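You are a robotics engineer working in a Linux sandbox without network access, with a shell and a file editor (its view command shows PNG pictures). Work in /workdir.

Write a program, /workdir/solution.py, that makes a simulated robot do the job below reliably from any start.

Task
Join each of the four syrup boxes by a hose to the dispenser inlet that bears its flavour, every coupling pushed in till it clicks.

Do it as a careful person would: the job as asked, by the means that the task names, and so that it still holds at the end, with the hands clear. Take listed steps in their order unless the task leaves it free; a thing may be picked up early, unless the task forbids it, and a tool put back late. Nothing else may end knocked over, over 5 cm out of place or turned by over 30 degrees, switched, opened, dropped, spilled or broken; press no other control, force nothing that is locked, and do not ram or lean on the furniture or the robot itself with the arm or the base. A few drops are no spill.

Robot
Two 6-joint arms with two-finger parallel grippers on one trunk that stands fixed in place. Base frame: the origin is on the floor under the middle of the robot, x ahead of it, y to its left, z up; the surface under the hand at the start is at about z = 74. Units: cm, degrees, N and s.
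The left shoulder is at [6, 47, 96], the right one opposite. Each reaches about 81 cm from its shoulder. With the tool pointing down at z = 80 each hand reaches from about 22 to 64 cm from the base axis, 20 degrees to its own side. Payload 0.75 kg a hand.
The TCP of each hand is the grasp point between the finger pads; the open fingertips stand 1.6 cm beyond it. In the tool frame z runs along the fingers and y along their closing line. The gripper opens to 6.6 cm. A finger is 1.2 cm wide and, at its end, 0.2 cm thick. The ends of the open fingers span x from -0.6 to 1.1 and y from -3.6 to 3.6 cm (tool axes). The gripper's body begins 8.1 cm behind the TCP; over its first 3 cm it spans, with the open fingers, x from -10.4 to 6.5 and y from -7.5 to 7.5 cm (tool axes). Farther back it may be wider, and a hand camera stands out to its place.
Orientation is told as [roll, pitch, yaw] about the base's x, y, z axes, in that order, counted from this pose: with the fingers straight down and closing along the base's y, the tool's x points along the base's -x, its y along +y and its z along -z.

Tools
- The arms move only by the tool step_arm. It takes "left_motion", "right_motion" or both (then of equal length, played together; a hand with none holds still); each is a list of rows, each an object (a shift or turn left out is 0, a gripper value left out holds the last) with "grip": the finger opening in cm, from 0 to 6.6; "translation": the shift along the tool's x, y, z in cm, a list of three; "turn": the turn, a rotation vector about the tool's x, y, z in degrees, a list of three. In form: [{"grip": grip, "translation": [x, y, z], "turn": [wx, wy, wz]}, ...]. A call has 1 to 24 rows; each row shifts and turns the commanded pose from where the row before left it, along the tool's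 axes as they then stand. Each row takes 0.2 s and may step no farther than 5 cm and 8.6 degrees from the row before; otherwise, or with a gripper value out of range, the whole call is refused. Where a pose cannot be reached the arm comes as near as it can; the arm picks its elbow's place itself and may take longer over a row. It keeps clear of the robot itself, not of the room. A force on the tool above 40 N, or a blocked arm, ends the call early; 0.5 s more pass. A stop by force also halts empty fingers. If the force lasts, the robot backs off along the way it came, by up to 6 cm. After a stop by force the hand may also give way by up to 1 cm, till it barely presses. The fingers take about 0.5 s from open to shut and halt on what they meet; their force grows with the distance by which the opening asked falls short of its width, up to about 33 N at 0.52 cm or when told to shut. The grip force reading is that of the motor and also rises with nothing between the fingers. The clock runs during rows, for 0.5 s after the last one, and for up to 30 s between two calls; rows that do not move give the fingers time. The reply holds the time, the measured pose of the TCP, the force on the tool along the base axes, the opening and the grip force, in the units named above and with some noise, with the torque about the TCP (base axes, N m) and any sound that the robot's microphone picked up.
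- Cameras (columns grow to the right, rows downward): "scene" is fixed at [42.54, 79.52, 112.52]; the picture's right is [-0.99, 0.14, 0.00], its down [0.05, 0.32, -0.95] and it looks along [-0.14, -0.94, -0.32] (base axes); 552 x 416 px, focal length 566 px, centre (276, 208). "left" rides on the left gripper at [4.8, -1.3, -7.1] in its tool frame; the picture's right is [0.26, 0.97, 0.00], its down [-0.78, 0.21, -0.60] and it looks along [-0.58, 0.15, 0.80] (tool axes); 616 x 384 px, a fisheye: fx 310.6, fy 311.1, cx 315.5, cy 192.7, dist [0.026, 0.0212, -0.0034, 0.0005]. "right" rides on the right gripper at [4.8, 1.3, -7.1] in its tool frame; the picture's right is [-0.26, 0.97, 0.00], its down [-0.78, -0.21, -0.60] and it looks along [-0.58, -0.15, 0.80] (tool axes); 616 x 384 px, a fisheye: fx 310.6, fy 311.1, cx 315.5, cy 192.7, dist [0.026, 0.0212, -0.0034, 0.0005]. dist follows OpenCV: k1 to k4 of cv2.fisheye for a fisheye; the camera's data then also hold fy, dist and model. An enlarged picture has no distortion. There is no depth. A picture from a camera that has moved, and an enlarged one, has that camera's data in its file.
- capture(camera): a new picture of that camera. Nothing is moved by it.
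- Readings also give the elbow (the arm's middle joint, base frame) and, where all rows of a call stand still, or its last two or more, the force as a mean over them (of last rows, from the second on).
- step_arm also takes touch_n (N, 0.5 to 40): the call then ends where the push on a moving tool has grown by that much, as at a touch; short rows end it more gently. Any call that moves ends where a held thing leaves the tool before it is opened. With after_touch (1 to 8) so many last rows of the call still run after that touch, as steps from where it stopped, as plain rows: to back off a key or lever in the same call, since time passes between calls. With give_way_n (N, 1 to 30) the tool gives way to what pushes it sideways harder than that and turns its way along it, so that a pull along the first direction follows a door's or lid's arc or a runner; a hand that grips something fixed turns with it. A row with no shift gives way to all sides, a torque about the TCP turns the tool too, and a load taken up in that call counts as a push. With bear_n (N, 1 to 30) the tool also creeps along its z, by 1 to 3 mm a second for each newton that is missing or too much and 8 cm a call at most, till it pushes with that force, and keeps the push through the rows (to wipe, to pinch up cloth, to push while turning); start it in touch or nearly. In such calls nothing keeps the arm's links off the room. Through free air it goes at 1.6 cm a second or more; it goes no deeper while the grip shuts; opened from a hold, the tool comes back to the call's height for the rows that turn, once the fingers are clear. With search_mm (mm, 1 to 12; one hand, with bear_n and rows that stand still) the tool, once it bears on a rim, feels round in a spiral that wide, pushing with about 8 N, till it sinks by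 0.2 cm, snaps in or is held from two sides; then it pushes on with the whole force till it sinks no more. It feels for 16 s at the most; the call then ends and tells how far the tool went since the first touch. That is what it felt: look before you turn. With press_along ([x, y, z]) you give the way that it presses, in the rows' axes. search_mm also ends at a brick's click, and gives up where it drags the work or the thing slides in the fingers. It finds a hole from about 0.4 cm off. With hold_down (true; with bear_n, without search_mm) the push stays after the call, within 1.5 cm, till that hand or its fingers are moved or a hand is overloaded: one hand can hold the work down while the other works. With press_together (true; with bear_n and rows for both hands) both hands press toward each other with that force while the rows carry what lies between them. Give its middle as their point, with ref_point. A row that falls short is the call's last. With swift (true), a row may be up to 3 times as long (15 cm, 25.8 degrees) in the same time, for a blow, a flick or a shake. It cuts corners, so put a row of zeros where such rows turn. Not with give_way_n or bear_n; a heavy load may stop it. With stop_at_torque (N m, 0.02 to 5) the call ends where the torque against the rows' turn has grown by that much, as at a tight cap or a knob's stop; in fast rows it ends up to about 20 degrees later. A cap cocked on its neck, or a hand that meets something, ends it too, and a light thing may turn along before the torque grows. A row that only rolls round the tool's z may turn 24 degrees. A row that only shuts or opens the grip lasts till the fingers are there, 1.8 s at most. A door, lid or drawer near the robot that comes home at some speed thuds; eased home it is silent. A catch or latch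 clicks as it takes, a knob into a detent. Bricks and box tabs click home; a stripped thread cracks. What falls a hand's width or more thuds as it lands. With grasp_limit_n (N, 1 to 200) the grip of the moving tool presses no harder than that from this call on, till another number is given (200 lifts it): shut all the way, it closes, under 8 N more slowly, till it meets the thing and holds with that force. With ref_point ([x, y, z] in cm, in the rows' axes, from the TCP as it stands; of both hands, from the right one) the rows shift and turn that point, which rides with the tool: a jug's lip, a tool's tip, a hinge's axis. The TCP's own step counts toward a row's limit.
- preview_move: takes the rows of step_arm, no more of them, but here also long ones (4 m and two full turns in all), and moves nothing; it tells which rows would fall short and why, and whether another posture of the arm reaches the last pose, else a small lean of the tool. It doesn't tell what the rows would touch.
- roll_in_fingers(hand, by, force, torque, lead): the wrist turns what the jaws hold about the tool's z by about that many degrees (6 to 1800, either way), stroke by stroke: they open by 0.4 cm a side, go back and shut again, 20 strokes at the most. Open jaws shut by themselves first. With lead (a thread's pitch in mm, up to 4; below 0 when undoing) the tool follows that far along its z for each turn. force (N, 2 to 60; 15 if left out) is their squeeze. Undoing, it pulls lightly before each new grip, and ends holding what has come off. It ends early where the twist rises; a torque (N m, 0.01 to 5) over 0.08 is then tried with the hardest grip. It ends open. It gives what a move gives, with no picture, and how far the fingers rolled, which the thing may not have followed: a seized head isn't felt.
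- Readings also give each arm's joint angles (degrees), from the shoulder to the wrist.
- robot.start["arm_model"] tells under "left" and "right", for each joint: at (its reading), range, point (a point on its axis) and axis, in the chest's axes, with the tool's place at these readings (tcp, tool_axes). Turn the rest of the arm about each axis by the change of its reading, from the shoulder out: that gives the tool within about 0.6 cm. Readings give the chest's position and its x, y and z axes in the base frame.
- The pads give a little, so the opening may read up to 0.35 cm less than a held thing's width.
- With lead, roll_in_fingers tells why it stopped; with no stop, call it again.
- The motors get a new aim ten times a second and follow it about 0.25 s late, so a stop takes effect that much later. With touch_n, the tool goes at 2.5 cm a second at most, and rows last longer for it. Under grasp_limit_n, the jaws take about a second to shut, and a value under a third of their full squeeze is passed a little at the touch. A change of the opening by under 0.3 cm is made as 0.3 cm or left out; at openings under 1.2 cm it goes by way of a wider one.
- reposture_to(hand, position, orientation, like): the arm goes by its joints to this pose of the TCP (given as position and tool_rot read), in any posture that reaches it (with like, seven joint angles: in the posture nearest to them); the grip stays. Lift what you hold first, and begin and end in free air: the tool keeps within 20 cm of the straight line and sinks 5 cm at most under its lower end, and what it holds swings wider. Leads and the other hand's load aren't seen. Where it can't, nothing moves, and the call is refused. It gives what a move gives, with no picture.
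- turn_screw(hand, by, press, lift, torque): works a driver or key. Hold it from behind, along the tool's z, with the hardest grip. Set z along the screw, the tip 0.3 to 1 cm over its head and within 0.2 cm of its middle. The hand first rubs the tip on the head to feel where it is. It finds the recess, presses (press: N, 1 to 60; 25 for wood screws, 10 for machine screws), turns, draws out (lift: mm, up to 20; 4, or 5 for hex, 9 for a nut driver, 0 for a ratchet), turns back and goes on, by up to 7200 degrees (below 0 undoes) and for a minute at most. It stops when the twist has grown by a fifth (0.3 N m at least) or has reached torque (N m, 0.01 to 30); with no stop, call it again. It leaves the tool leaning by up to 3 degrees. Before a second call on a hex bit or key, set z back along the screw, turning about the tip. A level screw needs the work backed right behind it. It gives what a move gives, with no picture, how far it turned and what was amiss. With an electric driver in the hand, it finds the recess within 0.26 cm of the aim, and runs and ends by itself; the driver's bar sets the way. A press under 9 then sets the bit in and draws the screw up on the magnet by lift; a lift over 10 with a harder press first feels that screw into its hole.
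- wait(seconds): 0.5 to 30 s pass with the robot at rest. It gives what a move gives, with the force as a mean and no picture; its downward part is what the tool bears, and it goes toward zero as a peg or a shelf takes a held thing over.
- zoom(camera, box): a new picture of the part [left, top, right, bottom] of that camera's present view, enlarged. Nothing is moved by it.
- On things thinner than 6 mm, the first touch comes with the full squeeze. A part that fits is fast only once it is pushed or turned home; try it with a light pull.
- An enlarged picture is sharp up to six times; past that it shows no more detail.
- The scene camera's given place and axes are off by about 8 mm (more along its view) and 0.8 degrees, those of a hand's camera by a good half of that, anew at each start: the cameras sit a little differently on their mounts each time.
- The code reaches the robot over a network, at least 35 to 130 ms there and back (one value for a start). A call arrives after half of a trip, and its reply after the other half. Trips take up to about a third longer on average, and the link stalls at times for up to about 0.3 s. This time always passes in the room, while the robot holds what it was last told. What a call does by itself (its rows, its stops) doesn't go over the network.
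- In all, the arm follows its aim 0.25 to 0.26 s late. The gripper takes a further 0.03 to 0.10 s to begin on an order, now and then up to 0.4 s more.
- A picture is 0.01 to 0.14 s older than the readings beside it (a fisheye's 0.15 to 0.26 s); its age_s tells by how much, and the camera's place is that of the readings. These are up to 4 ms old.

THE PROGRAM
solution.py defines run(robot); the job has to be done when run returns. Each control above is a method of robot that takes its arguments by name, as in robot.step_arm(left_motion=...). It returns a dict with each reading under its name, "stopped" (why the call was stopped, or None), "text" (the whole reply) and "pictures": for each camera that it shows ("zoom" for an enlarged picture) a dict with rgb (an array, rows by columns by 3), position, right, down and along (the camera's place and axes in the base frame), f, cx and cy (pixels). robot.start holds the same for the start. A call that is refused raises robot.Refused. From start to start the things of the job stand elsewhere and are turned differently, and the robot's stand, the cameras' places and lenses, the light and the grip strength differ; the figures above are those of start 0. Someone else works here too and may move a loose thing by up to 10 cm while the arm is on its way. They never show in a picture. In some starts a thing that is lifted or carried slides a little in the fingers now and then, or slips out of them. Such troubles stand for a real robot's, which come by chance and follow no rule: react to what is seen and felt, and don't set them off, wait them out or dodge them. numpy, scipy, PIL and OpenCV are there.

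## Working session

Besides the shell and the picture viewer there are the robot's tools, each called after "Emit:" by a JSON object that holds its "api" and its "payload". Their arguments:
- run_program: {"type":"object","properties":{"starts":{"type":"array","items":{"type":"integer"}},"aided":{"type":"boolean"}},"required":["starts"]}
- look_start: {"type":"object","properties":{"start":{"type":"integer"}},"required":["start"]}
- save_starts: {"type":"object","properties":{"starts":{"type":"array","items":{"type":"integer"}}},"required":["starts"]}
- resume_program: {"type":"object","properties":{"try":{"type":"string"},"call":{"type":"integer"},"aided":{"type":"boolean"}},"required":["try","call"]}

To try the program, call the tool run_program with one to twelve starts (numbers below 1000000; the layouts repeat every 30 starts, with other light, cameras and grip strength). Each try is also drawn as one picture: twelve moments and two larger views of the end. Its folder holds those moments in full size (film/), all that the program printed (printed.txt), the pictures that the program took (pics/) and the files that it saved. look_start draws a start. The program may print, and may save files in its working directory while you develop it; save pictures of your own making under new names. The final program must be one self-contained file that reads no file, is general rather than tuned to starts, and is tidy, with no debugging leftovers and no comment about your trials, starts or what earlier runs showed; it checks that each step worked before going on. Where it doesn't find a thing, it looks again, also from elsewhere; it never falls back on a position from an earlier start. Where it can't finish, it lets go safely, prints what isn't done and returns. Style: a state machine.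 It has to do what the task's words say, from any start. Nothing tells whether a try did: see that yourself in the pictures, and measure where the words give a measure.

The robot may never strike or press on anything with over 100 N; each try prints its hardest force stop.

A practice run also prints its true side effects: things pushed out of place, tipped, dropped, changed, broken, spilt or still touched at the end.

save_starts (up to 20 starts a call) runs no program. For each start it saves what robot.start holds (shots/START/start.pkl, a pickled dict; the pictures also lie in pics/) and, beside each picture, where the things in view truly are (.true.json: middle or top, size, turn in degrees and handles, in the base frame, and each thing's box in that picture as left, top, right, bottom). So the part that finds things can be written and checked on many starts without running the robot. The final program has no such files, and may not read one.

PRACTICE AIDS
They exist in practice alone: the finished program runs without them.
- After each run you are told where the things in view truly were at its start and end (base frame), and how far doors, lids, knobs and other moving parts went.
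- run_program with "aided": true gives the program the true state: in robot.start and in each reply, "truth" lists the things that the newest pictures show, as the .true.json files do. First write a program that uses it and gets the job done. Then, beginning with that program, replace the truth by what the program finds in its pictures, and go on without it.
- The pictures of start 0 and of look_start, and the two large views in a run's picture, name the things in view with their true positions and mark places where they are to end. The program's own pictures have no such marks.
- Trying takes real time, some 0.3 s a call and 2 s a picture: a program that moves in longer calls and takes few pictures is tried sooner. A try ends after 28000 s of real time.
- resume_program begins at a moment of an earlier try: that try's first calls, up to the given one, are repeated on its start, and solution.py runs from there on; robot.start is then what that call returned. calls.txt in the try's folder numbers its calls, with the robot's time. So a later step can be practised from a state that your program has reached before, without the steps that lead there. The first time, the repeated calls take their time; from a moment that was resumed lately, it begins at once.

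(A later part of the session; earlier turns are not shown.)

```bash
cd /workdir; cat dev/parts/g_job.py; cat dev/dbg.py
```

```text
# ------------------------------------------------------------------ the job

class Job:
    """A state machine: each state is a method that returns the next one.

    A hose goes to its box first and is then traced from there to its other end, which goes to the inlet.
    A coupling that no one hand can both pick and plug is first laid down where one can.
    """
    MOST_ROUNDS = 45

    def __init__(self, robot):
        self.robot = robot
        self.arms = {arm.side: arm for arm in (Arm(robot, 'left'), Arm(robot, 'right'))}
        self.corrections = {side: np.eye(3) for side in self.arms}
        self.sockets, self.side_of, self.order, self.plugged = {}, {}, [], set()
        self.rounds = self.attempt = 0
        self.arm = self.taker = self.survey = self.target = self.hint = None
        self.coupling = self.grasp = self.held = self.socket = self.roll = self.after_pick = self.tug = None
        self.start_afresh()

    def start_afresh(self):
        """Forgets what went wrong with the last target."""
        self.failed_grasps, self.phantoms, self.covered, self.failed_ways = [], [], [], []
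        self.shifts, self.drags, self.doubts, self.doubtful = 0, 0, 0, False

    def run(self):
        state = self.find_the_sockets
        while state is not None:
            note(f'[{max(a.reply["time"] for a in self.arms.values()):.0f}]', state.__name__)
            try:
                state = state()
            except (Setback, self.robot.Refused) as trouble:
                note('SETBACK', state.__name__, trouble)
                self.attempt += 1
                state = self.recover(state, trouble)

    def recover(self, failed, trouble):
        """The state that follows on a setback."""
        if failed in (self.go_to_coupling, self.pick):
            self.failed_grasps.append((self.coupling, self.grasp))
        if isinstance(trouble, Covered):
            self.covered.append(self.coupling)
        if failed in (self.carry, self.insert):
            self.failed_ways.append((self.arm, self.grasp.tilt))
            if self.arm.opening > 0.3 and not isinstance(trouble, Stuck):
                return self.put_down
        if failed == self.release:
            return self.look if self.order else self.find_the_sockets
        return None if failed == self.finish else self.release

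    def use(self, arm):
        """Makes this the working arm, with the other out of its way."""
        if arm is not self.arm:
            other = self.arms[-arm.side]
            other.travel(Pose(np.array([30, 42 * other.side, 104]), hand_axes(X, 0)))
            self.arm = arm

    def survey_side(self, side):
        self.use(self.arms[side])
        pictures = look_over(self.arm, middle_of_inlets(self.sockets)[1], self.attempt)
        keep('survey', pictures, self, side)
        self.survey = Survey(side, pictures, self.corrections[side], self.sockets, self.plugged)
        self.sockets = self.survey.sockets

    def amend(self, surveyed, found):
        """Lets what the hand has found from nearby correct this survey and the later ones of its side."""
        self.survey.amend(surveyed, found)
        self.corrections[self.survey.side], self.sockets = self.survey.correction, self.survey.sockets

    @property
    def anchor(self):
        """The socket that holds the other end of the hose for the target, or None."""
        return next((key for key in self.plugged if key[0] == self.target[0]), None)

    @property
    def spare_hose(self):
        """Whether a loose hose lies on the target's side besides the one for the target."""
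        begun = {flavour for flavour, _ in self.plugged} | {self.target[0]}
        return any(side == self.survey.side and flavour not in begun for flavour, side in self.side_of.items())

    def best_drag(self, hoses):
        """How to drag the last hose of a side out from under the plugged one; None if that is not needed or possible."""
        traced = [hose for hose in hoses if len(hose.path) > 0.7 * HOSE_LENGTH]
        if self.anchor or self.spare_hose or self.drags >= 3 or not traced or self.survey.amid_the_plugged(traced[0].path).max() < -6:
            return None
        drags = drags_on(traced[0], self.arms[self.survey.side], self.survey, self.failed_grasps)
        return min(drags, key=lambda drag: drag.cost, default=None)

    def candidates(self):
        """The hoses whose ends may serve for the target, the best first."""
        survey, spare_hose = self.survey, self.spare_hose
        hoses = survey.far_ends(self.anchor, self.hint, spare_hose) if self.anchor else survey.first_ends(spare_hose)
        for i, (path, end, cost) in enumerate(hoses):
            misses = sum(distance(end, place) < 3 for place in self.phantoms)
            hoses[i] = Hose(path, end, cost + 8 * (1 - survey.certainty(end)) * misses)
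        hoses.sort(key=lambda hose: hose.cost)
        note('  ends', *[f'{cost:.1f}@{end.at(3)[:2]}' for _, end, cost in hoses[:4]])
        keep('ends', self, hoses)
        self.doubtful = bool(self.anchor and spare_hose and self.doubts < 3 and len(hoses) > 1 and hoses[1].cost - hoses[0].cost < 4)
        return hoses

    # ---- states

    def find_the_sockets(self):
        self.rounds += 1
        if self.rounds > 4:
            return self.finish
        found = {}
        for side, arm in self.arms.items():
            self.use(arm)
            found[side] = find_sockets(socket_map(look_over(arm, 0, self.attempt)))
        both = [key for key in found[1] if key in found[-1] and key[1] == 'inlet']
        offset = np.median([found[1][key].origin - found[-1][key].origin for key in both], 0)
        middle = middle_of_inlets({**found[1], **found[-1]})[1]
        for key in itertools.product(FLAVOURS, ('box', 'inlet')):
            lines = [(side, sockets[key].shifted(-side * offset / 2)) for side, sockets in found.items() if key in sockets]
            if not lines:
                raise Setback(f'the {key[0]} {key[1]} is not to be seen')
            side, self.sockets[key] = max(lines, key=lambda item: item[0] * (item[1].origin[1] - middle))
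        return self.settle_the_order

    def settle_the_order(self):
        middle = middle_of_inlets(self.sockets)[1]
        aside = {flavour: self.sockets[flavour, 'box'].origin[1] - middle for flavour in FLAVOURS}
        self.side_of = {flavour: int(np.sign(aside[flavour])) for flavour in FLAVOURS}
        # First the side whose hoses have to change hands, while there is room for that; on each side the inner box first.
        flavours = sorted(FLAVOURS, key=lambda flavour: (aside[flavour] * (middle + 2) > 0, abs(aside[flavour])))
        self.order = list(itertools.product(flavours, ('box', 'inlet')))
        return self.look

    def look(self):
        self.rounds += 1
        self.target = next((key for key in self.order if key not in self.plugged), None)
        if self.target is None or self.rounds > self.MOST_ROUNDS:
            return self.finish
        self.survey_side(self.side_of[self.target[0]])
        if self.survey.empty_sockets():
            note('EMPTY', self.survey.empty_sockets())
            self.plugged -= self.survey.empty_sockets()
            return self.look
        return self.choose

    def choose(self):
        """Settles which hand takes which coupling how, and whether that goes to the socket or to another place first."""
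        survey, hoses = self.survey, self.candidates()
        self.doubts += self.doubtful
        if self.doubtful and self.doubts == 1:
            raise Setback('it is not clear which coupling ends the hose')
        plugging = {(arm, tilt): plugging_roll(arm, survey, self.target, self.sockets[self.target], nominal_hold(tilt), 1)
                    for arm in self.arms.values() for tilt in (25, 35)}
        plugging = {way: found[0] + 2 * self.failed_ways.count(way) for way, found in plugging.items() if found is not None}
        note('  target', self.target, {(a.name, t): round(c, 1) for (a, t), c in plugging.items()})
        if not plugging or not hoses:
            raise Setback('no coupling is to be seen' if plugging else 'no hand reaches the socket')
        self.taker, least = min(plugging, key=plugging.get)[0], min(plugging.values())
        ways = [(cost - least, arm, [grasp for grasp in PLUGGING_GRASPS if grasp.tilt == tilt], self.carry)
                for (arm, tilt), cost in plugging.items() if not self.doubtful]
        ways += [(8, arm, SHIFTING_GRASPS, self.put_down) for arm in self.arms.values()]
        plans = []
        for hose, (cost, arm, grasps, then) in itertools.product(hoses[:1] if self.anchor else hoses, ways):
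            found = best_grasp(arm, survey, hose.end, grasps, self.failed_grasps)
            if found is not None:
                cost += 20 * sum(distance(hose.end, place) < 3 or survey.certainty(hose.end) < 0.4 for place in self.covered)
                plans.append((hose.cost + cost + found[0], arm, hose.end, found[1], then))
        best = min(plans, key=lambda plan: plan[0], default=None)
        self.tug = self.best_drag(hoses)
        if self.tug is not None:
            self.drags += 1
            best = self.tug.cost, self.tug.arm, self.tug.stretch, self.tug.grasp, self.draw_free
        elif best is None or best[0] > hoses[0].cost + 20:
            self.tug = best_tug(hoses[:3], self.arms.values(), survey, survey.plugged.get(self.anchor), self.failed_grasps)
            if self.tug is not None and (best is None or self.tug.cost + 14 < best[0]):
                best = self.tug.cost + 14, self.tug.arm, self.tug.stretch, self.tug.grasp, self.draw_free
        if best is None:
            raise Setback('no coupling can be grasped')
        cost, arm, self.coupling, self.grasp, self.after_pick = best
        note('  plan', cost, arm.name, self.coupling, self.grasp, self.after_pick.__name__, 'doubtful' * int(self.doubtful))
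        keep('plan', self, arm)
        self.use(arm)
        return self.go_to_coupling

    def go_to_coupling(self):
        found = approach(self.arm, self.survey, self.coupling, self.grasp)
        if not self.grasp.on_hose:
            if not self.anchor:
                hoses = self.survey.hoses_from(self.coupling)
                self.hint = Hint(hoses[0].end.shifted(found.origin - self.coupling.origin), 4) if hoses else None
            self.amend(self.coupling.at(COUPLING.middle), found.at(COUPLING.middle))
        self.coupling = found
        return self.pick

    def pick(self):
        self.held = take(self.arm, self.coupling, self.grasp)
        if not self.grasp.on_hose:
            lift(self.arm, self.held, self.grasp)
        return self.after_pick

    def draw_free(self):
        """Tugs at the hose. The next look tells what that has done; a further tug will take hold elsewhere."""
        self.failed_grasps.append((self.coupling, self.grasp))
        self.phantoms, self.covered, self.hint = self.phantoms + self.covered, [], Hint(self.tug.outcome, 3)
        pull(self.arm, self.tug)
        return self.release

    def carry(self):
        """Brings the coupling to above the socket, and finds the socket and the roll of the hand for it."""
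        arm, (flavour, kind), guess = self.arm, self.target, self.sockets[self.target]
        way = plugging_roll(arm, self.survey, self.target, guess, nominal_hold(self.grasp.tilt), 0)
        if way is None:
            raise Setback('the socket is out of reach')
        arm.renew_aim()
        self.held, self.socket = find_socket(arm, self.held, flavour, guess, way[1])
        check_grip(arm, self.grasp)
        note('  guess', self.socket.origin - guess.origin)
        if kind == 'inlet':
            self.amend(guess.origin, self.socket.origin)
        else:
            self.sockets[self.target] = Line(np.r_[self.socket.origin[:2], SOCKET_HEIGHT], unit(self.socket.axis * LEVEL))
        way = plugging_roll(arm, self.survey, self.target, self.socket, self.held, 0)
        note('  roll', way, 'place', -self.held.origin @ self.held.axis, 'tilt', tilt_of(self.held))
        if way is None or -self.held.origin @ self.held.axis < 2.45 or tilt_of(self.held) > 45:
            raise Setback('the coupling cannot be plugged in as it lies in the fingers')
        self.roll = way[1]
        return self.insert

    def insert(self):
        plugging = Plugging(self.arm, self.held, self.socket, self.target[0], self.roll)
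        plugging.rehearse()
        for _ in range(3):
            plugging.line_up()
            if plugging.press_home():
                self.plugged.add(self.target)
                self.start_afresh()
                note('PLUGGED', self.target)
                return self.release
        raise Setback('the coupling does not click')

    def put_down(self):
        arm, survey = self.arm, self.survey
        if arm.pose.position[2] < CARRY_HEIGHT - 3:
            back = arm.aim.shifted(3 * self.held.to_base(arm.aim).axis)
            arm.follow([back, back.raised_to(CARRY_HEIGHT)], step=2)
        self.shifts += 1
        place, laying = resting_place(survey, arm, self.grasp, self.taker, min(2 * self.shifts + 1, 8),
                                      self.coupling, survey.plugged.get(self.anchor))
        self.hint = Hint(place, 0 if self.doubtful else 20)
        lay_down(arm, place, laying)
        return self.release

    def release(self):
        let_go(self.arm)
        return self.look if self.order else self.find_the_sockets

    def finish(self):
        for side in self.arms:
            self.use(self.arms[side])
        keep('final', self)
        for flavour, kind in itertools.product(FLAVOURS, ('box', 'inlet')):
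            if (flavour, kind) not in self.plugged:
                print(f'Not done: no coupling has clicked into the {flavour} {kind}.')


def run(robot):
    Job(robot).run()
# ---- development helpers
import pickle
np.set_printoptions(precision=2, suppress=True, linewidth=220)
def fmt(a):
    if isinstance(a, Line): return f'L({a.origin} {a.axis})'
    if isinstance(a, (float, np.floating)): return f'{a:.2f}'
    return str(a)
def note(*a):
    with open('log.txt', 'a') as f: print(*[fmt(x) for x in a], f'#{_count[0]}', file=f)
_count = [0]
def save_img(name, rgb):
    _count[0] += 1
    cv2.imwrite(f'd{_count[0]:03d}_{name}.jpg', rgb[..., ::-1], [1, 88])
def draw_fit(picture, shape, line, text=''):
    im = (255 * (picture.rgb / 255.) ** 0.7).astype('u1').copy()
    im[~picture.clear, 2] = 120
    for u in picture.project(shape.outline(line, picture.eye)[0]):
        if np.isfinite(u).all() and np.abs(u).max() < 5000: cv2.circle(im, (int(u[0]), int(u[1])), 1, (255, 0, 0), -1)
    cv2.putText(im, text, (5, 40), 0, 0.8, (255, 255, 0), 2)
    return im
_locate, _refine, _inside = locate, refine, [0]
def locate(picture, shape, *a, **k):
    _inside[0] = 1; r = _locate(picture, shape, *a, **k); _inside[0] = 0
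    if r[1] < 0.65 and shape in (SOCKET, COUPLING):
        st = {**{k: v for k, v in picture.__dict__.items() if k not in ('log', 'rgb', 'clear')}, 'rgb': cv2.imencode('.png', picture.rgb)[1], 'clear': np.packbits(picture.clear)}
        pickle.dump((st, shape is SOCKET, tuple(a[0])), open(f'l{_count[0] + 1:03d}.pkl', 'wb'))
    save_img('loc_' + ('S' if shape is SOCKET else 'C'), draw_fit(picture, shape, r[0], f'{r[1]:.2f}')); return r
def refine(picture, shape, *a, **k):
    r = _refine(picture, shape, *a, **k)
    if not _inside[0]: save_img('ref_' + ('S' if shape is SOCKET else 'C'), draw_fit(picture, shape, r[0], f'{r[1]:.2f}'))
    return r
def truth_marks(things, C=None, S=None):
    C = [] if C is None else C; S = {} if S is None else S
    for t in things:
        if t['name'] == 'syrup hose': hose = t
        if 'coupling' in t['name']:
            c = np.array(t['centre']); k = np.array(hose['corners']); d = np.linalg.norm(k - c, axis=1); a = unit(k[d.argmin()] - c)
            if d.min() < 3.2 and not any(np.linalg.norm(o.at(2.85) - c) < 1 for o in C): C.append(Line(c - 2.85 * a, a))
        if 'box' in t['name']:
            a = heading(np.radians(t['yaw'] + 90)); S[t['name'].split()[0], 'box'] = Line(np.array([*t['centre'][:2], 78.2]) - 11.6 * a, a)
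        if 'disp' in t['name']:
            for n, dy in zip(('mint', 'lemon', 'grape', 'peach'), (7.5, 2.5, -2.5, -7.5)): S[n, 'inlet'] = Line(np.array([t['centre'][0] - 11.6, t['centre'][1] + dy, 78.2]), X)
    return C, S

def topdown(m, im=None, k=2):
    if im is None: im=np.clip(np.exp(m.log)-15,0,255).astype('u1')
    elif im.ndim==2: im=np.dstack([(np.clip(im,0,1)*255).astype('u1')]*3)
    out=cv2.resize(np.ascontiguousarray(np.swapaxes(im,0,1)[::-1,::-1]),None,fx=k,fy=k)
    def px(p):
        c=(np.asarray(p)[...,:2]-m.low)/m.CELL*k
        return np.stack([out.shape[1]-c[...,1],out.shape[0]-c[...,0]],-1).round().astype(int)
    return out,px
_kept = {}
def draw_survey(s, ends=(), coupling=None, text=''):
    im, px = topdown(s.map, k=1.5)
    for k, l in s.sockets.items(): cv2.line(im, px(s.map.image_of(l.origin)), px(s.map.image_of(l.at(2))), (0, 0, 0), 1)
    for c in s.loose: cv2.circle(im, px(c.at(3.1)), 1 + int(2.5 * s.certainty(c)), (0, 160, 0), -1)
    cv2.line(im, px([s.edge, -99]), px([s.edge, 99]), (255, 128, 0), 1)
    for hose, col in zip(ends[:2], ((255, 0, 0), (0, 0, 255))):
        if len(hose.path) > 1: cv2.polylines(im, [px(hose.path)], False, col, 1)
    for path, end, cost in ends[:3]:
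        cv2.putText(im, f'{cost:.0f}', px(end.at(-1.5)), 0, .5, (255, 255, 0), 1)
    if coupling is not None: cv2.circle(im, px(coupling.at(3.1)), 13, (255, 0, 255), 1)
    cv2.putText(im, text, (5, im.shape[0] - 8), 0, .55, (255, 255, 0), 2)
    return im
_truths = []
_picture = Arm.picture
def _pic(self):
    r = self.robot.capture(camera=self.name); _truths.append(r.get('truth')); del _truths[:-5]
    return self.develop(r['pictures'][self.name])
Arm.picture = _pic
def true_hoses(truths):
    H = {}
    for t in truths:
        if isinstance(t, dict): t = t.get('things') or sum([v for v in t.values() if isinstance(v, list)], [])
        hose = None
        for x in t or []:
            if x['name'] == 'syrup hose':
                c = np.array(x['centre']); hose = next((k for k in H if np.linalg.norm(c - k) < 0.6), tuple(c)); H.setdefault(hose, [])
            if 'coupling' in x['name'] and hose is not None and not any(np.linalg.norm(np.array(x['centre']) - o) < 0.6 for o in H[hose]): H[hose].append(np.array(x['centre']))
    return list(H.values())
def judge(j):
    H = _kept.get('truth')
    if not H or j.grasp.on_hose: return ''
    p = j.coupling.at(2.85); d, h, c = min(((np.linalg.norm((c - p)[:2]) + 3 * (c[2] > 77.5), i, k) for i, h in enumerate(H) for k, c in enumerate(h)))
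    other = [o for k, o in enumerate(H[h]) if k != c]; low = [o for h in H for o in h if o[2] < 73]
    good = (other and np.linalg.norm(other[0] - j.survey.plugged[j.anchor].at(2.85)) < 5) if j.anchor else not (other and other[0][2] > 77.9)
    return f'true {d:.1f} ' + ('' if good and d < 4.5 else 'WRONG ') + ('LOW' if low else '')
def keep(what, *a):
    if what == 'survey':
        pictures, j, side = a; _count[0] += 1; _kept.pop('ends', None); _kept['truth'] = true_hoses(_truths)
        state = [{**{k: v for k, v in p.__dict__.items() if k not in ('log', 'rgb', 'clear')}, 'rgb': cv2.imencode('.png', p.rgb)[1], 'clear': np.packbits(p.clear)} for p in pictures]
        pickle.dump(dict(pictures=state, known={k: tuple(v) for k, v in j.sockets.items()}, plugged=set(j.plugged), side=side, truth=_kept['truth'], correction=j.corrections[side],
                         target=j.target, hint=j.hint and (tuple(j.hint.place), j.hint.weight)), open(f's{_count[0]:03d}.pkl', 'wb'))
        note('  survey', f's{_count[0]:03d}')
    if what == 'ends': _kept['ends'] = a[1]
    if what == 'plan':
        j, arm = a; note('  judge', judge(j))
        im = draw_survey(j.survey, _kept.get('ends', ()), j.coupling, f'{_count[0] + 1} {j.target[0]} {j.target[1]} {arm.name} {j.after_pick.__name__}')
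        if j.grasp.on_hose:
            px = topdown(j.survey.map, k=1.5)[1]; t = j.tug; g = t.stretch.at(3.1); cv2.polylines(im, [px([g] + [p.position for p in t.way])], False, (0, 255, 255), 2); cv2.line(im, px(t.outcome.at(1)), px(t.outcome.at(5.7)), (0, 255, 0), 2)
        save_img('map', im)
    if what == 'above':
        area, c, off = a; im, px = topdown(area, k=3); cv2.line(im, px(c.shifted(off).origin), px(c.shifted(off).at(5.7)), (255, 0, 0), 1); save_img('above', im)
    if what == 'final':
        j = a[0]; print('rounds', j.rounds, 'setbacks', j.attempt, 'plugged', len(j.plugged)); pairs = set()
        for side in (1, -1):
            try:
                j.survey_side(side); save_img('map', draw_survey(j.survey, text='final'))
                for h in _kept['truth']:
                    keys = [min(j.sockets, key=lambda k: np.linalg.norm(j.sockets[k].at(-1.4) - c)) if abs(c[2] - 78.2) < 0.25 else ('loose', '') for c in h]
                    if len(keys) == 2: pairs.add(' '.join(sorted(k[0][:2] + k[1][:1] for k in keys)))
            except Setback as e: note('final', e)
        note('PAIRS', sorted(pairs)); j.use(j.arms[1])

Job.MOST_ROUNDS = 28
_recover = Job.recover
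def _rec(self, *a):
    if self.attempt >= 8: self.rounds = 99
    return _recover(self, *a)
Job.recover = _rec
```

```bash
cd /workdir; cat dev/hs.py; cat dev/ev.py
```

```text
"""A small hose model of my own, for comparing ways of moving the hoses. cm outside, SI inside."""
exec(open('/workdir/dev/off.py').read())
import mujoco
N = 18
PAR = dict(Lg=11., mc=20., twist=0.8, mu=0.9, muh=0.9, gap=6.4, damp=0.05)

def rest_shape(gap):
    """Nodes of the U: starts at the origin, runs along +x, turns left."""
    r = gap / 2; leg = (54 - np.pi * r) / 2; s = np.linspace(0, 54, N + 1); a = np.clip((s - leg) / r, 0, np.pi)
    P = np.c_[np.minimum(s, leg) + r * np.sin(a) - np.maximum(0, s - leg - np.pi * r), r * (1 - np.cos(a)), 0 * s]
    return P

def hose_xml(i, p):
    rho = 0.06; EI = (p['Lg'] / 100) ** 3 * rho * 9.81; P = rest_shape(p['gap']) / 100; L = 0.54 / N; k = EI / L
    def coupling(name, at, d):
        f = lambda s: ' '.join(f'{v:.5f}' for v in at + d * s / 100)
        m = p['mc'] / 100 * rho
        return (f'<geom type="capsule" size="0.0055" fromto="{f(0.3)} {f(1.2)}" mass="{0.05 * m}" class="h"/>'
                f'<geom type="cylinder" size="0.009" fromto="{f(1.0)} {f(4.2)}" mass="{0.8 * m}" class="h"/>'
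                f'<geom type="capsule" size="0.0038" fromto="{f(4.2)} {f(5.35)}" mass="{0.15 * m}" class="h"/>'
                f'<site name="{name}" pos="{f(5.7)}" xyaxes="{-d[0]} 0 0 0 {-d[0]} 0"/>')
    s = f'<body name="h{i}_0" pos="0 0 0"><freejoint/>'; ang = 0
    for j in range(N):
        d = P[j + 1] - P[j]; a = np.arctan2(d[1], d[0]); l = np.linalg.norm(d)
        if j:
            s += f'<body name="h{i}_{j}" pos="{prev:.5f} 0 0" euler="0 0 {a - ang}">'
            s += f'<joint type="ball" stiffness="{k}" damping="{k * p["damp"]}" armature="2e-6"/>'
        ang, prev = a, l
        s += f'<geom type="capsule" size="0.004" fromto="0 0 0 {l:.5f} 0 0" mass="{rho * L}" class="h"/>'
        if j == 0: s += coupling(f'c{i}0', np.zeros(3), -X)
        if j == N - 1: s += coupling(f'c{i}1', l * X, X) + f'<site name="e{i}" pos="{l} 0 0"/>'
    return s + '</body>' * N

def quat(R):
    x, y, z, w = Rotation.from_matrix(R).as_quat(); return np.array([w, x, y, z])

class World:
    DT = 0.004
    def __init__(self, sockets, count=2, par=None):
        p = self.par = {**PAR, **(par or {})}; self.sockets, self.count = sockets, count
        d = middle_of_inlets(sockets); self.xf, self.yd = d[:2]; self.edge = self.xf - 30
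        g = f'<geom type="box" pos="{(self.edge + 35) / 100} {self.yd / 100} 0.72" size="0.35 0.62 0.02" friction="{p["mu"]}" priority="1"/>'
        g += f'<geom type="box" pos="0.04 0 0.86" size="0.128 0.6 0.035"/><geom type="plane" size="2 2 1"/>'
        def block(l, a, b, w, top):
            c = l.at((a + b) / 2); return f'<geom type="box" pos="{c[0] / 100} {c[1] / 100} {(74 + top / 2) / 100}" size="{(b - a) / 200} {w / 100} {top / 200}" euler="0 0 {np.arctan2(l.axis[1], l.axis[0])}"/>'
        for (fl, kind), l in sockets.items():
            g += f'<geom type="cylinder" size="0.0125" fromto="{" ".join(str(v / 100) for v in np.r_[l.at(0.05), l.at(2.2)])}" contype="2" conaffinity="2"/>'
            if kind == 'box': g += block(l, 2.2, 23, 5.5, 11.5)
        g += block(Line(d, X), 2.2, 23, 11.5, 8.5) + block(Line(d, X), 7, 23, 11.5, 30)
        names = [f'{i}{e}' for i in range(count) for e in (0, 1)]
        xml = f'''<mujoco><compiler angle="radian"/><option timestep="{self.DT}" integrator="implicitfast" cone="elliptic" impratio="10" tolerance="1e-6" iterations="20"/>
        <default><geom solref="0.008 1" friction="0.6"/><default class="h"><geom friction="{p['muh']}" contype="3" conaffinity="3"/></default></default>
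        <worldbody>{g}{''.join(hose_xml(i, p) for i in range(count))}{''.join(f'<body name="m{n}" mocap="true"><site name="m{n}"/></body>' for n in names)}<body name="mh" mocap="true"/></worldbody>
        <equality>{''.join(f'<weld site1="m{n}" site2="c{n}" active="false" solref="0.008 1" solimp="0.99 0.999 0.001" torquescale="0.1"/>' for n in names)}<weld body1="mh" body2="h0_1" relpose="0 0 0 1 0 0 0" active="false" solref="0.008 1" solimp="0.99 0.999 0.001" torquescale="0.1"/></equality></mujoco>'''
        self.m = mujoco.MjModel.from_xml_string(xml); self.d = mujoco.MjData(self.m)
        self.bodies = [[self.m.body(f'h{i}_{j}').id for j in range(N)] for i in range(count)]
        self.plugged, self.film, self.pull = {}, None, 0

    def place(self, i, a, b, bend, tip=(0, 0), lift=0):
        """Lays hose i at rest with its couplings' middles near a and b and its bend toward `bend`."""
        a, b = np.array(a[:2]), np.array(b[:2]); mid = (a + b) / 2; u = unit(np.r_[np.array(bend[:2]) - mid, 0])
        R = axes_along(u).T @ turn(np.radians(tip[0]) * X); centre = np.r_[mid, 74.95 + lift] + 2.85 * u
        R = R @ turn(np.radians(tip[1]) * Y)
        adr = self.m.jnt_qposadr[self.m.body(f'h{i}_0').jntadr[0]]
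        self.d.qpos[adr:adr + 7] = np.r_[(centre - R @ [0, self.par['gap'] / 2, 0]) / 100, quat(R)]
        mujoco.mj_forward(self.m, self.d)

    def run(self, t):
        mujoco.mj_step(self.m, self.d, max(1, int(t / self.DT)))

    def settle(self):
        for _ in range(100):
            mujoco.mj_step(self.m, self.d); self.d.qvel *= 0.3
        self.run(0.6)

    def nodes(self, i):
        return np.vstack([self.d.xpos[self.bodies[i]], self.d.site(f'e{i}').xpos]) * 100

    def frame(self, i, e):
        s = self.d.site(f'c{i}{e}'); return Pose(s.xpos * 100, s.xmat.reshape(3, 3).copy())

    def coupling(self, i, e):
        f = self.frame(i, e); return Line(f.position, f.axes[:, 0])

    def set(self, i, e, f):
        self.d.mocap_pos[2 * i + e] = f.position / 100; self.d.mocap_quat[2 * i + e] = quat(f.axes)

    def grab(self, i, e, grasp):
        """Takes a coupling; it turns level in the fingers."""
        f = self.frame(i, e); c = self.coupling(i, e); level = unit(c.axis * LEVEL)
        self.set(i, e, f); self.d.eq_active[2 * i + e] = 1; self.key = i, e
        line = Line(c.at(3.3) - 3.3 * level, level); self.hand = grasp.pose(line); self.held = line.to_tool(self.hand)
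        self.rel = Pose(self.hand.to_tool(f.position), self.hand.axes.T @ f.axes)
        self.rel2 = Pose(self.held.origin, self.hand.axes.T @ turn_between(c.axis, level) @ f.axes)
        return self.hand

    def grab_hose(self, i, j, hand):
        b = self.bodies[i][j]; f = Pose(self.d.xpos[b] * 100, self.d.xmat[b].reshape(3, 3).copy())
        self.key = self.count, 0; self.set(*self.key, f); self.m.eq_obj2id[2 * self.count] = b; self.d.eq_active[2 * self.count] = 1
        self.hand, self.rel, self.rel2 = hand, Pose(hand.to_tool(f.position), hand.axes.T @ f.axes), None

    def follow(self, poses, step=4.5):
        for goal in poses:
            a = self.hand; shift, spin = goal.position - a.position, turn_vector(a.axes.T @ goal.axes)
            t = 0.2 * (int(max(np.linalg.norm(shift) / step, np.linalg.norm(spin) / np.radians(1.8 * step))) + 1); n = int(t / 0.02)
            spins = turn(spin * (np.arange(1, n + 1) / n)[:, None])
            for k in range(n):
                h = Pose(a.position + shift * (k + 1) / n, a.axes @ spins[k])
                if self.rel2 is not None and k == min(5, n - 1): self.rel, self.rel2 = self.rel2, None
                self.set(*self.key, Pose(h.to_base(self.rel.position), h.axes @ self.rel.axes)); self.run(0.02)
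            self.hand = goal
            ne = self.d.ne
            if ne: self.pull = max(self.pull, np.linalg.norm(self.d.efc_force[:ne].reshape(-1, 6)[:, :3], axis=1).max())

    def plug(self, key, roll=0):
        s = self.sockets[key]
        self.follow([plugging_pose(self.held, s, 4.5, roll)], 3); self.run(0.3)
        self.follow([plugging_pose(self.held, s, 0.1, roll)], 2); self.run(0.5); self.plugged[key] = self.key

    def release(self):
        i, e = self.key; self.d.eq_active[2 * i + e] = 0; self.run(1.5)

    def draw(self, text='', side=0, k=3.2):
        lo, hi = (-62, 62) if not side else sorted((-22 * side, 62 * side))
        im = np.full((int(48 * k), int((hi - lo) * k), 3), (70, 100, 140), 'u1')
        px = lambda p: np.round(np.stack([(self.yd + hi - np.asarray(p)[..., 1]) * k, (self.xf + 8 - np.asarray(p)[..., 0]) * k], -1) * 8).astype('i4')
        im[int(38 * k):] = (120, 110, 80)
        for (fl, kind), l in self.sockets.items():
            cv2.line(im, px(l.origin), px(l.at(2.2)), (0, 0, 0), int(2.5 * k), 8, 3)
            cv2.line(im, px(l.at(5)), px(l.at(20)), (200, 160, 100), int(6 * k), 8, 3)
        segs = []
        for i in range(self.count):
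            P = self.nodes(i); P = np.array([np.interp(np.arange(0, N + .01, .25), np.arange(N + 1), c) for c in P.T]).T
            col = [(255, 255, 255), (255, 220, 60), (120, 255, 255), (255, 160, 255)][i]
            segs += [(a[2] + b[2], a, b, col, 0.7) for a, b in zip(P, P[1:])]
            for e in (0, 1):
                c = self.coupling(i, e); segs += [(2 * c.at(3)[2], c.at(2.3), c.at(3.9), col, 1.7), (2 * c.at(3)[2], c.at(0.3), c.at(5.7), col, 0.7)]
        for z, a, b, col, w in sorted(segs, key=lambda s: s[0]):
            f = 0.45 if z < 140 else np.clip(0.7 + (z - 148.8) / 6, 0.7, 1)
            cv2.line(im, px(a), px(b), tuple(int(c * f) for c in col), max(1, int(w * k)), cv2.LINE_AA, 3)
        cv2.putText(im, text, (3, im.shape[0] - 5), 0, 0.42, (255, 255, 0), 1)
        return im

def layout(start):
    """The sockets and the hoses (two couplings' middles and the bend) of a saved start."""
    T = {}
    for f in glob.glob(f'/workdir/shots/{start}/pics/*.true.json') + glob.glob(f'/workdir/runs/0*_start{start}/none'):
        for t in json.load(open(f))['things']: T[(t['name'], round(t['centre'][0]), round(t['centre'][1]))] = t
    things = list(T.values()); S = truth_marks([t for t in things if 'hose' not in t['name']])[1]
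    if ('mint', 'inlet') not in S:
        yd = 5 * round([t for t in things if 'mat' in t['name']][0]['centre'][1] / 5); xf = 5 * round((max(l.origin[0] for l in S.values()) - 0.3) / 5) + 1.3
        for n, dy in zip(('mint', 'lemon', 'grape', 'peach'), (7.5, 2.5, -2.5, -7.5)): S[n, 'inlet'] = Line(np.array([xf, yd + dy, 78.2]), X)
    xf, yd, _ = middle_of_inlets(S)
    for n, dy in zip(('lemon', 'grape', 'mint', 'peach'), (34, 20, -20, -34)): S.setdefault((n, 'box'), Line(np.array([xf - 1, yd + dy, 78.2]), X))
    H = {1: [], -1: []}
    for t in things:
        if t['name'] == 'syrup hose':
            K = np.array(t['corners']); K = K[np.argsort(abs(K[:, 1] - yd))]; u = unit((K[2] + K[3] - K[0] - K[1]) * LEVEL)
            H[int(np.sign(t['centre'][1] - yd))].append((K[0] - 2.85 * u, K[1] - 2.85 * u, (K[2] + K[3]) / 2))
    for side in H: H[side].sort(key=lambda h: h[0][0] + h[1][0])
    return S, H

def fake_survey(w):
    plugged = {k: plugged_in(w.sockets[k]) for k in w.plugged}
    return types.SimpleNamespace(sockets=w.sockets, plugged=plugged, obstacles=Obstacles(w.sockets, plugged), edge=w.edge, dispenser=np.array([w.xf, w.yd, 78.2]))

def do_lift(w):
    l = w.hand.shifted(2 * UP); w.follow([l, l.shifted(2 * w.held.to_base(w.hand).axis + UP), backed_off(l, 5).raised_to(CARRY_HEIGHT)], 2.5); w.run(0.4)

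def do_carry(w, arm, key, roll=None):
    s = w.sockets[key]
    if roll is None: roll = (plugging_roll(arm, fake_survey(w), key, s, w.held, 0) or (0, 0))[1]
    axes = plugging_pose(w.held, s, 0, roll).axes
    for sight in ((-4.5, -7, 20), (-4.5, 7, 20), (-10, -9, 24), (-2, 9, 24)):
        pose = Pose(s.origin - axes @ (arm.camera + np.multiply(sight, [1, -arm.side, 1])), axes).raised_to(CARRY_HEIGHT)
        if arm.reaches(pose): break
    w.follow(arm.route(w.hand, pose), 3.5); w.run(0.6)
    front = plugging_pose(w.held, s, 4.5, roll); w.follow(arm.route(w.hand, front.shifted(front.axes @ [0, -1.2 * arm.side, 0] + 0.7 * UP)), 3)
    w.plug(key, roll)
"""Plays strategies on my hose model."""
exec(open('/workdir/dev/hs.py').read())
from multiprocessing import Pool
from collections import Counter
note = lambda *a: None
LAY = {}
CROSS = {(1,-1),(3,1),(3,-1),(4,1),(6,-1),(9,-1),(10,-1),(12,-1),(13,-1),(14,1),(14,-1),(16,1),(16,-1),(19,1),(20,1),(21,-1),(22,-1),(23,-1),(27,1)}

def dense(P, k=4): return np.array([np.interp(np.arange(0, len(P) - .99, 1 / k), np.arange(len(P)), c) for c in P.T]).T

class TrueMap(HoseMap):
    def __init__(self, w):
        self.low, self.height = np.array([w.xf - 42, w.yd - 62]), 74.7; im = np.zeros((620, 270), 'u1')
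        px = lambda p: np.round((np.asarray(p)[..., :2] - self.low) / self.CELL * 8 - 4).astype('i4')
        for i in range(w.count):
            cv2.polylines(im, [px(w.nodes(i))], False, 255, 4, 8, 3)
            for e in (0, 1):
                c = w.coupling(i, e); cv2.line(im, px(c.at(0.3)), px(c.at(5.7)), 255, 4, 8, 3)
                l = axes_along(unit(c.axis * LEVEL + 1e-6))[1] * 0.8
                cv2.fillConvexPoly(im, px(np.array([c.at(1.5) + l, c.at(4.7) + l, c.at(4.7) - l, c.at(1.5) - l])), 255, 8, 3)
        self.white = cv2.GaussianBlur(im.astype('f4') / 255, (0, 0), 0.7)
        self.room = self.CELL * ndimage.distance_transform_edt(self.white < 0.6).astype('f4')

def true_survey(w, side):
    s = Survey.__new__(Survey); s.__dict__.update(fake_survey(w).__dict__); s.side = side; s.map = TrueMap(w); return s

def state(w, i, e):
    c = w.coupling(i, e); m = c.at(3.1)
    if m[2] < 73.5 or m[0] < w.edge: return 'fell'
    if m[2] > 77.2 or abs(c.axis[2]) > 0.33: return 'tilted'
    body = c.at(np.arange(1.5, 4.8, 0.5)[:, None])
    for j in range(w.count):
        P = dense(w.nodes(j), 6)
        if j == i: P = P[12:] if e == 0 else P[:-12]
        P = np.vstack([P] + [w.coupling(j, f).at(np.arange(0, 5.7, .5)[:, None]) for f in (0, 1) if (j, f) != (i, e)])
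        P = P[P[:, 2] > m[2] + 0.4]
        if len(P) and cdist(P[:, :2], body[:, :2]).min() < 0.9: return 'covered'
    return 'open'

def crossings(w):
    A, B = dense(w.nodes(0), 2), dense(w.nodes(1), 2); out = []
    for a, b in zip(A, A[1:]):
        for c, d in zip(B, B[1:]):
            if abs(a - c)[:2].max() > 4: continue
            t, u = np.linalg.solve(np.c_[(b - a)[:2], (c - d)[:2]] + 1e-9 * np.eye(2), (c - a)[:2])
            if 0 <= t < 1 and 0 <= u < 1: out.append((a + t * (b - a), (a + t * (b - a) - c - u * (d - c))[2]))
    return sorted(out, key=lambda o: abs(o[0][1] - w.yd))

def level(c): return lying(c.at(3.1), unit(c.axis * LEVEL + 1e-9))

class Play:
    def __init__(self, st, side, seed, both=False):
        if st not in LAY: LAY[st] = layout(st), arms_of(st), {}
        (S, H), self.arms, self.ways = LAY[st]; rng = self.rng = np.random.default_rng([st, side + 1, seed]); self.side, self.name = side, f'{st}{"L" if side > 0 else "R"}{seed}'
        self.w = w = World(S, 2, dict(Lg=rng.uniform(13, 19), mc=rng.uniform(15, 40), mu=rng.uniform(0.3, 0.8), muh=rng.uniform(0.6, 1.0)))
        for i, (a, b, bend) in enumerate(H[side]):
            j = rng.normal(0, 0.5, 3) * (seed > 0)
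            w.place(i, a + j, b + j, bend + rng.normal(0, 1, 3) * (seed > 0), (rng.uniform(-3, 3), 0), lift=0.2)
        self.kind = seed % 4; C = crossings(w)
        if len(C) == 2:
            (p1, p2), want = [c[0] for c in C], [(1, 1), (1, -1), (-1, 1), (-1, -1)][self.kind]
            for i, sg in ((0, 1), (1, -1)):
                adr = w.m.jnt_qposadr[w.m.body(f'h{i}_0').jntadr[0]]; q = w.d.qpos[adr:adr + 7]; mid = (p1 + p2) / 2; L = np.linalg.norm((p2 - p1)[:2])
                R = turn(np.cross(unit((p2 - p1) * LEVEL), UP) * sg * (want[1] - want[0]) * 0.45 / max(L, 4))
                q[:3] = (mid + R @ (q[:3] * 100 - mid) + UP * (sg * (want[0] + want[1]) * 0.25 + 0.5 + 22 * abs(R[2, :2]).max())) / 100
                q[3:] = quat(R @ Rotation.from_quat(q[[4, 5, 6, 3]]).as_matrix())
            mujoco.mj_forward(w.m, w.d); self.slow = True
            for _ in range(1500): mujoco.mj_step(w.m, w.d); w.d.qvel *= 0.7
        w.settle(); self.name += ''.join('BA'[int(c[1] > 0)] for c in crossings(w)); self.events, self.ims, self.arm = [], [], self.arms[side]
        self.outer, self.inner = ('lemon', 'grape') if side > 0 else ('peach', 'mint')
        self.snap('start')
    def snap(self, text): self.ims.append(self.w.draw(f'{self.name} {text}', self.side))
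    def end(self, i, front): return int((self.w.coupling(i, 1).origin[0] > self.w.coupling(i, 0).origin[0]) == front)
    def handed(self, i):
        """The end from which the hose curves toward the inlets."""
        d = np.diff(self.w.nodes(i) * LEVEL, axis=0); return int(self.side * np.cross(d[:-1], d[1:])[:, 2].sum() < 0)
    def plugging(self, key):
        if key not in self.ways:
            s = fake_survey(self.w); r = {(a.side, t): plugging_roll(a, s, key, s.sockets[key], nominal_hold(t), 1) for a in self.arms.values() for t in (25, 35)}
            self.ways[key] = {k: v for k, v in r.items() if v}
        return self.ways[key]
    def plan(self, i, e, key):
        """The best (cost, arm, grasp, direct) or None."""
        s = true_survey(self.w, self.side); c = level(self.w.coupling(i, e)); W = self.plugging(key) if key else {}; least = min([v[0] for v in W.values()] + [99]); plans = []
        for cost, arm, G, direct in [(v[0] - least, self.arms[a], [g for g in PLUGGING_GRASPS if g.tilt == t], True) for (a, t), v in W.items()] + [(8, a, SHIFTING_GRASPS, False) for a in self.arms.values()]:
            if plans and cost > min(p[0] for p in plans): continue
            if np.linalg.norm(c.origin - arm.shoulder) > 80: continue
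            f = best_grasp(arm, s, c, G, [])
            if f: plans.append((cost + f[0], arm, f[1], direct, f[1].clutter(s.map, c)))
        self.survey = s
        return min(plans, key=lambda p: p[0], default=None)
    def take(self, i, e, key, tag):
        st = state(self.w, i, e)
        if st == 'fell': self.events.append(tag + ':fell'); self.snap(tag + ' fell'); raise Setback
        p = self.plan(i, e, key)
        bad = st if st != 'open' else 'nograsp' if p is None else 'crowded' if p[4] > 0.3 else None
        if bad: self.events.append(f'{tag}:{bad}'); self.snap(f'{tag} {bad}')
        if p is None: p = 0, self.arm, Grasp(), False, 0
        self.before = level(self.w.coupling(i, e)); self.w.grab(i, e, p[2]); do_lift(self.w); self.grasp, self.user = p[2], p[1]
        return p[3]
    def lay(self, place, g):
        goal = g.pose(place); above = goal.raised_to(91); w = self.w
        w.follow(self.user.route(w.hand, above) + [goal.shifted(3 * UP), goal.shifted(0.3 * UP)], 3); w.run(0.3); w.release()
    def move(self, i, e, key, tag, carry=None):
        w = self.w
        for n in range(1, 5):
            if self.take(i, e, key, tag + 's' * (n > 1)):
                (carry or self.carry)(key); self.snap(tag)
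                if w.pull > 4: self.events.append(tag + ':pull'); w.pull = 0
                return
            W = self.plugging(key); taker = self.arms[min(W, key=W.get)[0]]; anchor = next((self.survey.plugged[k] for k in w.plugged if k[0] == key[0]), None)
            self.events.append(f'shift{n}')
            self.lay(*resting_place(self.survey, self.user, self.grasp, taker, min(2 * n + 1, 8), self.before, anchor)); self.snap(tag + ' shifted')
        self.events.append(tag + ':stuck'); raise Setback
    def carry(self, key): do_carry(self.w, self.user, key)

def run_one(job):
    name, st, side, seed = job; p = Play(st, side, seed)
    try: globals()[name](p)
    except Setback as e:
        if e.args: p.events.append('x:' + e.args[0][:20])
    if 1: pickle.dump([cv2.imencode('.jpg', i)[1] for i in p.ims], open(f'/workdir/tmp/ev/{name}_{p.name}.pkl', 'wb'))
    return job, p.name, p.events

def evaluate(names, seeds=(0,), cases=None):
    os.makedirs('/workdir/tmp/ev', exist_ok=True)
    for name in names:
        t = time.time(); jobs = [(name, st, side, s) for st, side in cases or [(st, side) for st in range(30) for side in (1, -1)] for s in seeds]
        with Pool(2) as pool: R = pool.map(run_one, jobs, 2)
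        for grp, sel in (('apart', False), ('crossed', True)):
            Q = [r for r in R if (r[0][1:3] in CROSS) == sel]; bad = [r for r in Q if any(':' in e for e in r[2])]
            if Q: print(name, grp, f'{len(bad)}/{len(Q)} troubled', dict(sorted(Counter(e for r in Q for e in r[2]).items())), '\n     ', ' '.join(r[1] + '!' * any('fell' in e or 'stuck' in e or 'hang' in e for e in r[2]) + '!!' * ('LOST:' in r[2]) for r in bad)[:520], flush=True)
        print(f'   {time.time() - t:.0f} s', flush=True)

def view(name, cases, cols=7):
    ims = []
    for c in cases:
        I = [cv2.imdecode(i, 1) for i in pickle.load(open(f'/workdir/tmp/ev/{name}_{c}.pkl', 'rb'))][:cols]; ims += I + [0 * I[0]] * (cols - len(I))
    sheet(ims, cols, '/workdir/tmp/v.png', 153)
```

```bash
cd /workdir; sed -n 1,110p dev/parts/b_vision.py; cat tmp/s11.py; cat dev/off.py; dev/build.sh dev/dbg.py
```

```text
# ------------------------------------------------------------------ pictures and outline fitting

class Picture:
    """An image with the model of the camera that took it."""

    def __init__(self, data):
        self.rgb = data['rgb']
        self.size = np.array(self.rgb.shape[1::-1])
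        self.eye = np.array(data['position'], float)
        self.axes = np.array([data['right'], data['down'], data['along']], float)
        self.focal = np.array([data['f'], data.get('fy', data['f'])])
        self.centre = np.array([data['cx'], data['cy']])
        self.fisheye = data['dist'] if data.get('model') == 'fisheye' else None
        self.log = np.log(cv2.GaussianBlur(self.rgb.astype('f4'), (0, 0), 0.8) + 15)
        self.clear = np.pad(np.ones(self.size[::-1] - 8, bool), 4)

    def project(self, points):
        local = (points - self.eye) @ self.axes.T
        sideways, ahead = local[..., :2], local[..., 2:]
        if self.fisheye is None:
            return self.centre + self.focal * sideways / np.maximum(ahead, 1e-3)
        radius = np.linalg.norm(sideways, axis=-1, keepdims=True) + 1e-9
        angle = np.arctan2(radius, ahead)
        bent = angle * np.polyval([*self.fisheye[::-1], 1], angle ** 2)
        return self.centre + self.focal * sideways * bent / radius

    def ray(self, pixels):
        sideways = (np.asarray(pixels) - self.centre) / self.focal
        bent = np.linalg.norm(sideways, axis=-1, keepdims=True) + 1e-9
        angle = np.arctan(bent)
        for _ in range(0 if self.fisheye is None else 6):
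            angle = bent / np.polyval([*self.fisheye[::-1], 1], angle ** 2)
        return np.concatenate([sideways / bent * np.sin(angle), np.cos(angle)], -1) @ self.axes

    def point(self, pixels, height):
        """Where the rays of these pixels come down to a height."""
        rays = self.ray(pixels)
        return self.eye + rays * (self.eye[2] - height) / np.maximum(-rays[..., 2:], 0.05)

    def shows(self, pixels):
        column, row = np.moveaxis(np.clip(pixels, 0, self.size - 1).astype(int), -1, 0)
        return self.clear[row, column]

    def leave_out(self, fingers, pose):
        """Marks the pixels that show the fingers."""
        pixels = np.indices(self.size).T + 0.5
        self.clear &= ~fingers.hide(pose.to_tool(self.eye), self.ray(pixels) @ pose.axes)

    def pixels_per_cm(self, point):
        return np.linalg.norm(self.project(point + 0.1 * self.axes[0]) - self.project(point)) * 10


def sample(image, pixels):
    """Values of an image at a two-dimensional array of places."""
    return cv2.remap(image, (pixels - 0.5).astype('f4'), None, cv2.INTER_LINEAR, borderMode=cv2.BORDER_REPLICATE)


@dataclass
class Lathe:
    """A turned shape, given by pairs (distance from its front end, radius)."""
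    middle: float
    profile: list
    rims: list
    flanks: list

    def hides(self, line, eye, points):
        """Which of the points lie behind this shape as seen from the eye."""
        steps = np.r_[0.03, np.arange(0.06, 7, 0.07)][:, None]
        local = (points[:, None] + steps * unit(eye - points)[:, None] - line.origin) @ axes_along(line.axis).T
        lengths, radii = np.array(self.profile).T
        radius = np.interp(local[..., 0], lengths + 1e-6 * np.arange(len(lengths)), radii, left=0, right=0)
        return (np.hypot(local[..., 1], local[..., 2]) < radius - 0.004).any(1)

    def outline(self, line, eye):
        """Points of the visible edges, and the edges' directions there."""
        frame = axes_along(line.axis)
        seen_from = frame @ (eye - line.origin)
        facing = np.arctan2(seen_from[2], seen_from[1])
        rows = []
        around = facing + (np.arange(40) + 0.5) * np.pi / 20
        for length, radius in self.rims:
            rows += [(length, radius * np.cos(a), radius * np.sin(a), 0, -np.sin(a), np.cos(a)) for a in around]
        for first, last, radius in self.flanks:
            half = np.arccos(min(1, radius / np.hypot(*seen_from[1:])))
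            for a, length in itertools.product((facing - half, facing + half), np.arange(first, last, 0.12)):
                rows.append((length, radius * np.cos(a), radius * np.sin(a), 1, 0, 0))
        rows = np.array(rows)
        points, tangents = line.origin + rows[:, :3] @ frame, rows[:, 3:] @ frame
        visible = ~self.hides(line, eye, points)
        return points[visible], tangents[visible]


SOCKET = Lathe(middle=1.1,
               profile=[(0, 1.15), (0.1, 1.25), (1.8, 1.25), (1.8, 1.49), (2.2, 1.49)],
               rims=[(0, 0.52), (0, 1.15), (0.1, 1.25), (1.8, 1.25), (1.8, 1.49), (2.2, 1.49)],
               flanks=[(0.2, 1.8, 1.25)])
COUPLING = Lathe(middle=3.1,
                 profile=[(0, 0.29), (0.12, 0.385), (1.48, 0.385), (1.48, 0.8), (1.58, 0.9), (4.59, 0.9), (4.69, 0.8),
                          (4.69, 0.6), (5.7, 0.53), (5.7, 0.4), (6.7, 0.4)],
                 rims=[(0.12, 0.385), (1.58, 0.9), (4.59, 0.9), (4.69, 0.8), (5.7, 0.53)],
                 flanks=[(1.64, 2.05, 0.9), (2.2, 4.1, 0.92), (4.2, 4.59, 0.9)])
SOCKET_LENGTH = 2.2
STEM_LENGTH = 1.48
COUPLING_LENGTH = 5.7


class Fingers:
    """The two fingers as the hand's camera sees them, in the tool's axes."""
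    # One finger, shut: its knuckle, down its rear edge, across its tip and up its front edge.
    CORNERS = np.array([(1.8, 6, -2.7), (1.8, 2.05, -2.7), (1.45, 1.53, -1.47), (0.8, 0.18, 1.66),
exec(open('/workdir/tmp/s9.py').read().rsplit("if __name__",1)[0])
def predrag(p,i,out=16,fw=2,lift=2.5):
    """grip the front leg just before the bend and draw the hose straight out"""
    w=p.w; P=w.nodes(i); e=p.end(i,True); j=5 if e==0 else 12; arm=p.user=p.arm; s=true_survey(w,p.side)
    st=lying((P[j]+P[j+1])/2,unit((P[j]-P[j+1])*LEVEL)); f=best_grasp(arm,s,st,TUGGING_GRASPS,[])
    if f is None: p.events.append('p:nograsp'); return
    h=f[1].pose(st); w.grab_hose(i,j,h); far=(p.side*(P[:,1]-w.yd)).max(); sh=p.side*(56-far)*Y+fw*X
    w.follow([h.shifted(lift*UP),h.shifted(sh+lift*UP),h.shifted(sh+0.5*UP)],2); w.release(); w.pull=0; p.snap('pre')
def lost(p):
    for i in (0,1):
        if p.w.nodes(i)[:,2].max()<73: p.events.append('LOST:'); p.snap('lost'); raise Setback
def mv(p,*a):
    lost(p); p.move(*a)
def N0(p):
    e=p.handed(0); mv(p,0,e,(p.inner,'box'),'1b'); mv(p,0,1-e,(p.inner,'inlet'),'1i'); lost(p); judge2(p)
def judge2(p):
    if min(p.w.nodes(1)[:,2].min(),p.w.coupling(1,0).origin[2],p.w.coupling(1,1).origin[2])<72: p.events.append('hang:')
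def N1(p): predrag(p,1); N0(p)
def O0(p):
    e=p.handed(0); mv(p,0,e,(p.outer,'box'),'1b'); mv(p,0,1-e,(p.outer,'inlet'),'1i'); lost(p); judge2(p)
    e=p.handed(1); mv(p,1,e,(p.inner,'box'),'2b'); mv(p,1,1-e,(p.inner,'inlet'),'2i')
def O1(p):
    e,f=p.handed(0),p.handed(1); mv(p,0,e,(p.outer,'box'),'1b'); mv(p,1,f,(p.inner,'box'),'2b'); mv(p,1,1-f,(p.inner,'inlet'),'2i'); mv(p,0,1-e,(p.outer,'inlet'),'1i')
def O2(p): predrag(p,1); O0(p)
if __name__=='__main__': evaluate(sys.argv[1:],seeds=(4,1,2,3),cases=sorted(CROSS))
import glob,json,os,sys,pickle,types,time
exec(''.join(open(f).read() for f in sorted(glob.glob('/workdir/dev/parts/*.py'))))
_d=open('/workdir/dev/dbg.py').read()
exec(_d.split('_locate, _refine')[0]); exec('def truth_marks'+_d.split('def truth_marks')[1].split('_truths = []')[0])
note=lambda *a: print(*[fmt(x) for x in a])
def keep(what,*a):
    if what=='ends': _kept['ends']=a[1]
sys.path.insert(0,'/workdir/dev')
from show import sheet
def load(f):
    d=json.load(open(f.replace('.png','.json'))); d['rgb']=cv2.imread(f)[...,::-1].copy(); return Picture(d)
def views_of(f, h):
    out=[]
    for v in pickle.load(open(f,'rb'))[h]:
        p=Picture(v['data']); pose=Pose(*v['pose']); p.eye-=pose.axes@v['error']; p.leave_out(Fingers(v['opening']),pose); out.append(p)
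    return out
def survey_of(f):
    d=pickle.load(open(f,'rb')); P=[]
    for st in d['pictures']:
        p=Picture.__new__(Picture); p.__dict__.update(st); p.rgb=cv2.imdecode(st['rgb'],1); p.clear=np.unpackbits(st['clear'])[:p.rgb[...,0].size].reshape(p.rgb.shape[:2]).astype(bool)
        p.log=np.log(cv2.GaussianBlur(p.rgb.astype('f4'), (0, 0), 0.8) + 15); P.append(p)
    known={k:Line(*v) for k,v in d['known'].items()} or find_sockets(socket_map(P))
    s=Survey(d['side'],P,d.get('correction',np.eye(3)),known,[k for k in d['plugged'] if k in known]); s.d=d; return s
def arms_of(start):
    r=types.SimpleNamespace(start=pickle.load(open(f'/workdir/shots/{start%30}/start.pkl','rb')))
    return {1:Arm(r,'left'),-1:Arm(r,'right')}
def picture_of(st):
    p=Picture.__new__(Picture); p.__dict__.update(st); p.rgb=cv2.imdecode(st['rgb'],1); p.clear=np.unpackbits(st['clear'])[:p.rgb[...,0].size].reshape(p.rgb.shape[:2]).astype(bool)
    p.log=np.log(cv2.GaussianBlur(p.rgb.astype('f4'), (0, 0), 0.8) + 15); return p
```

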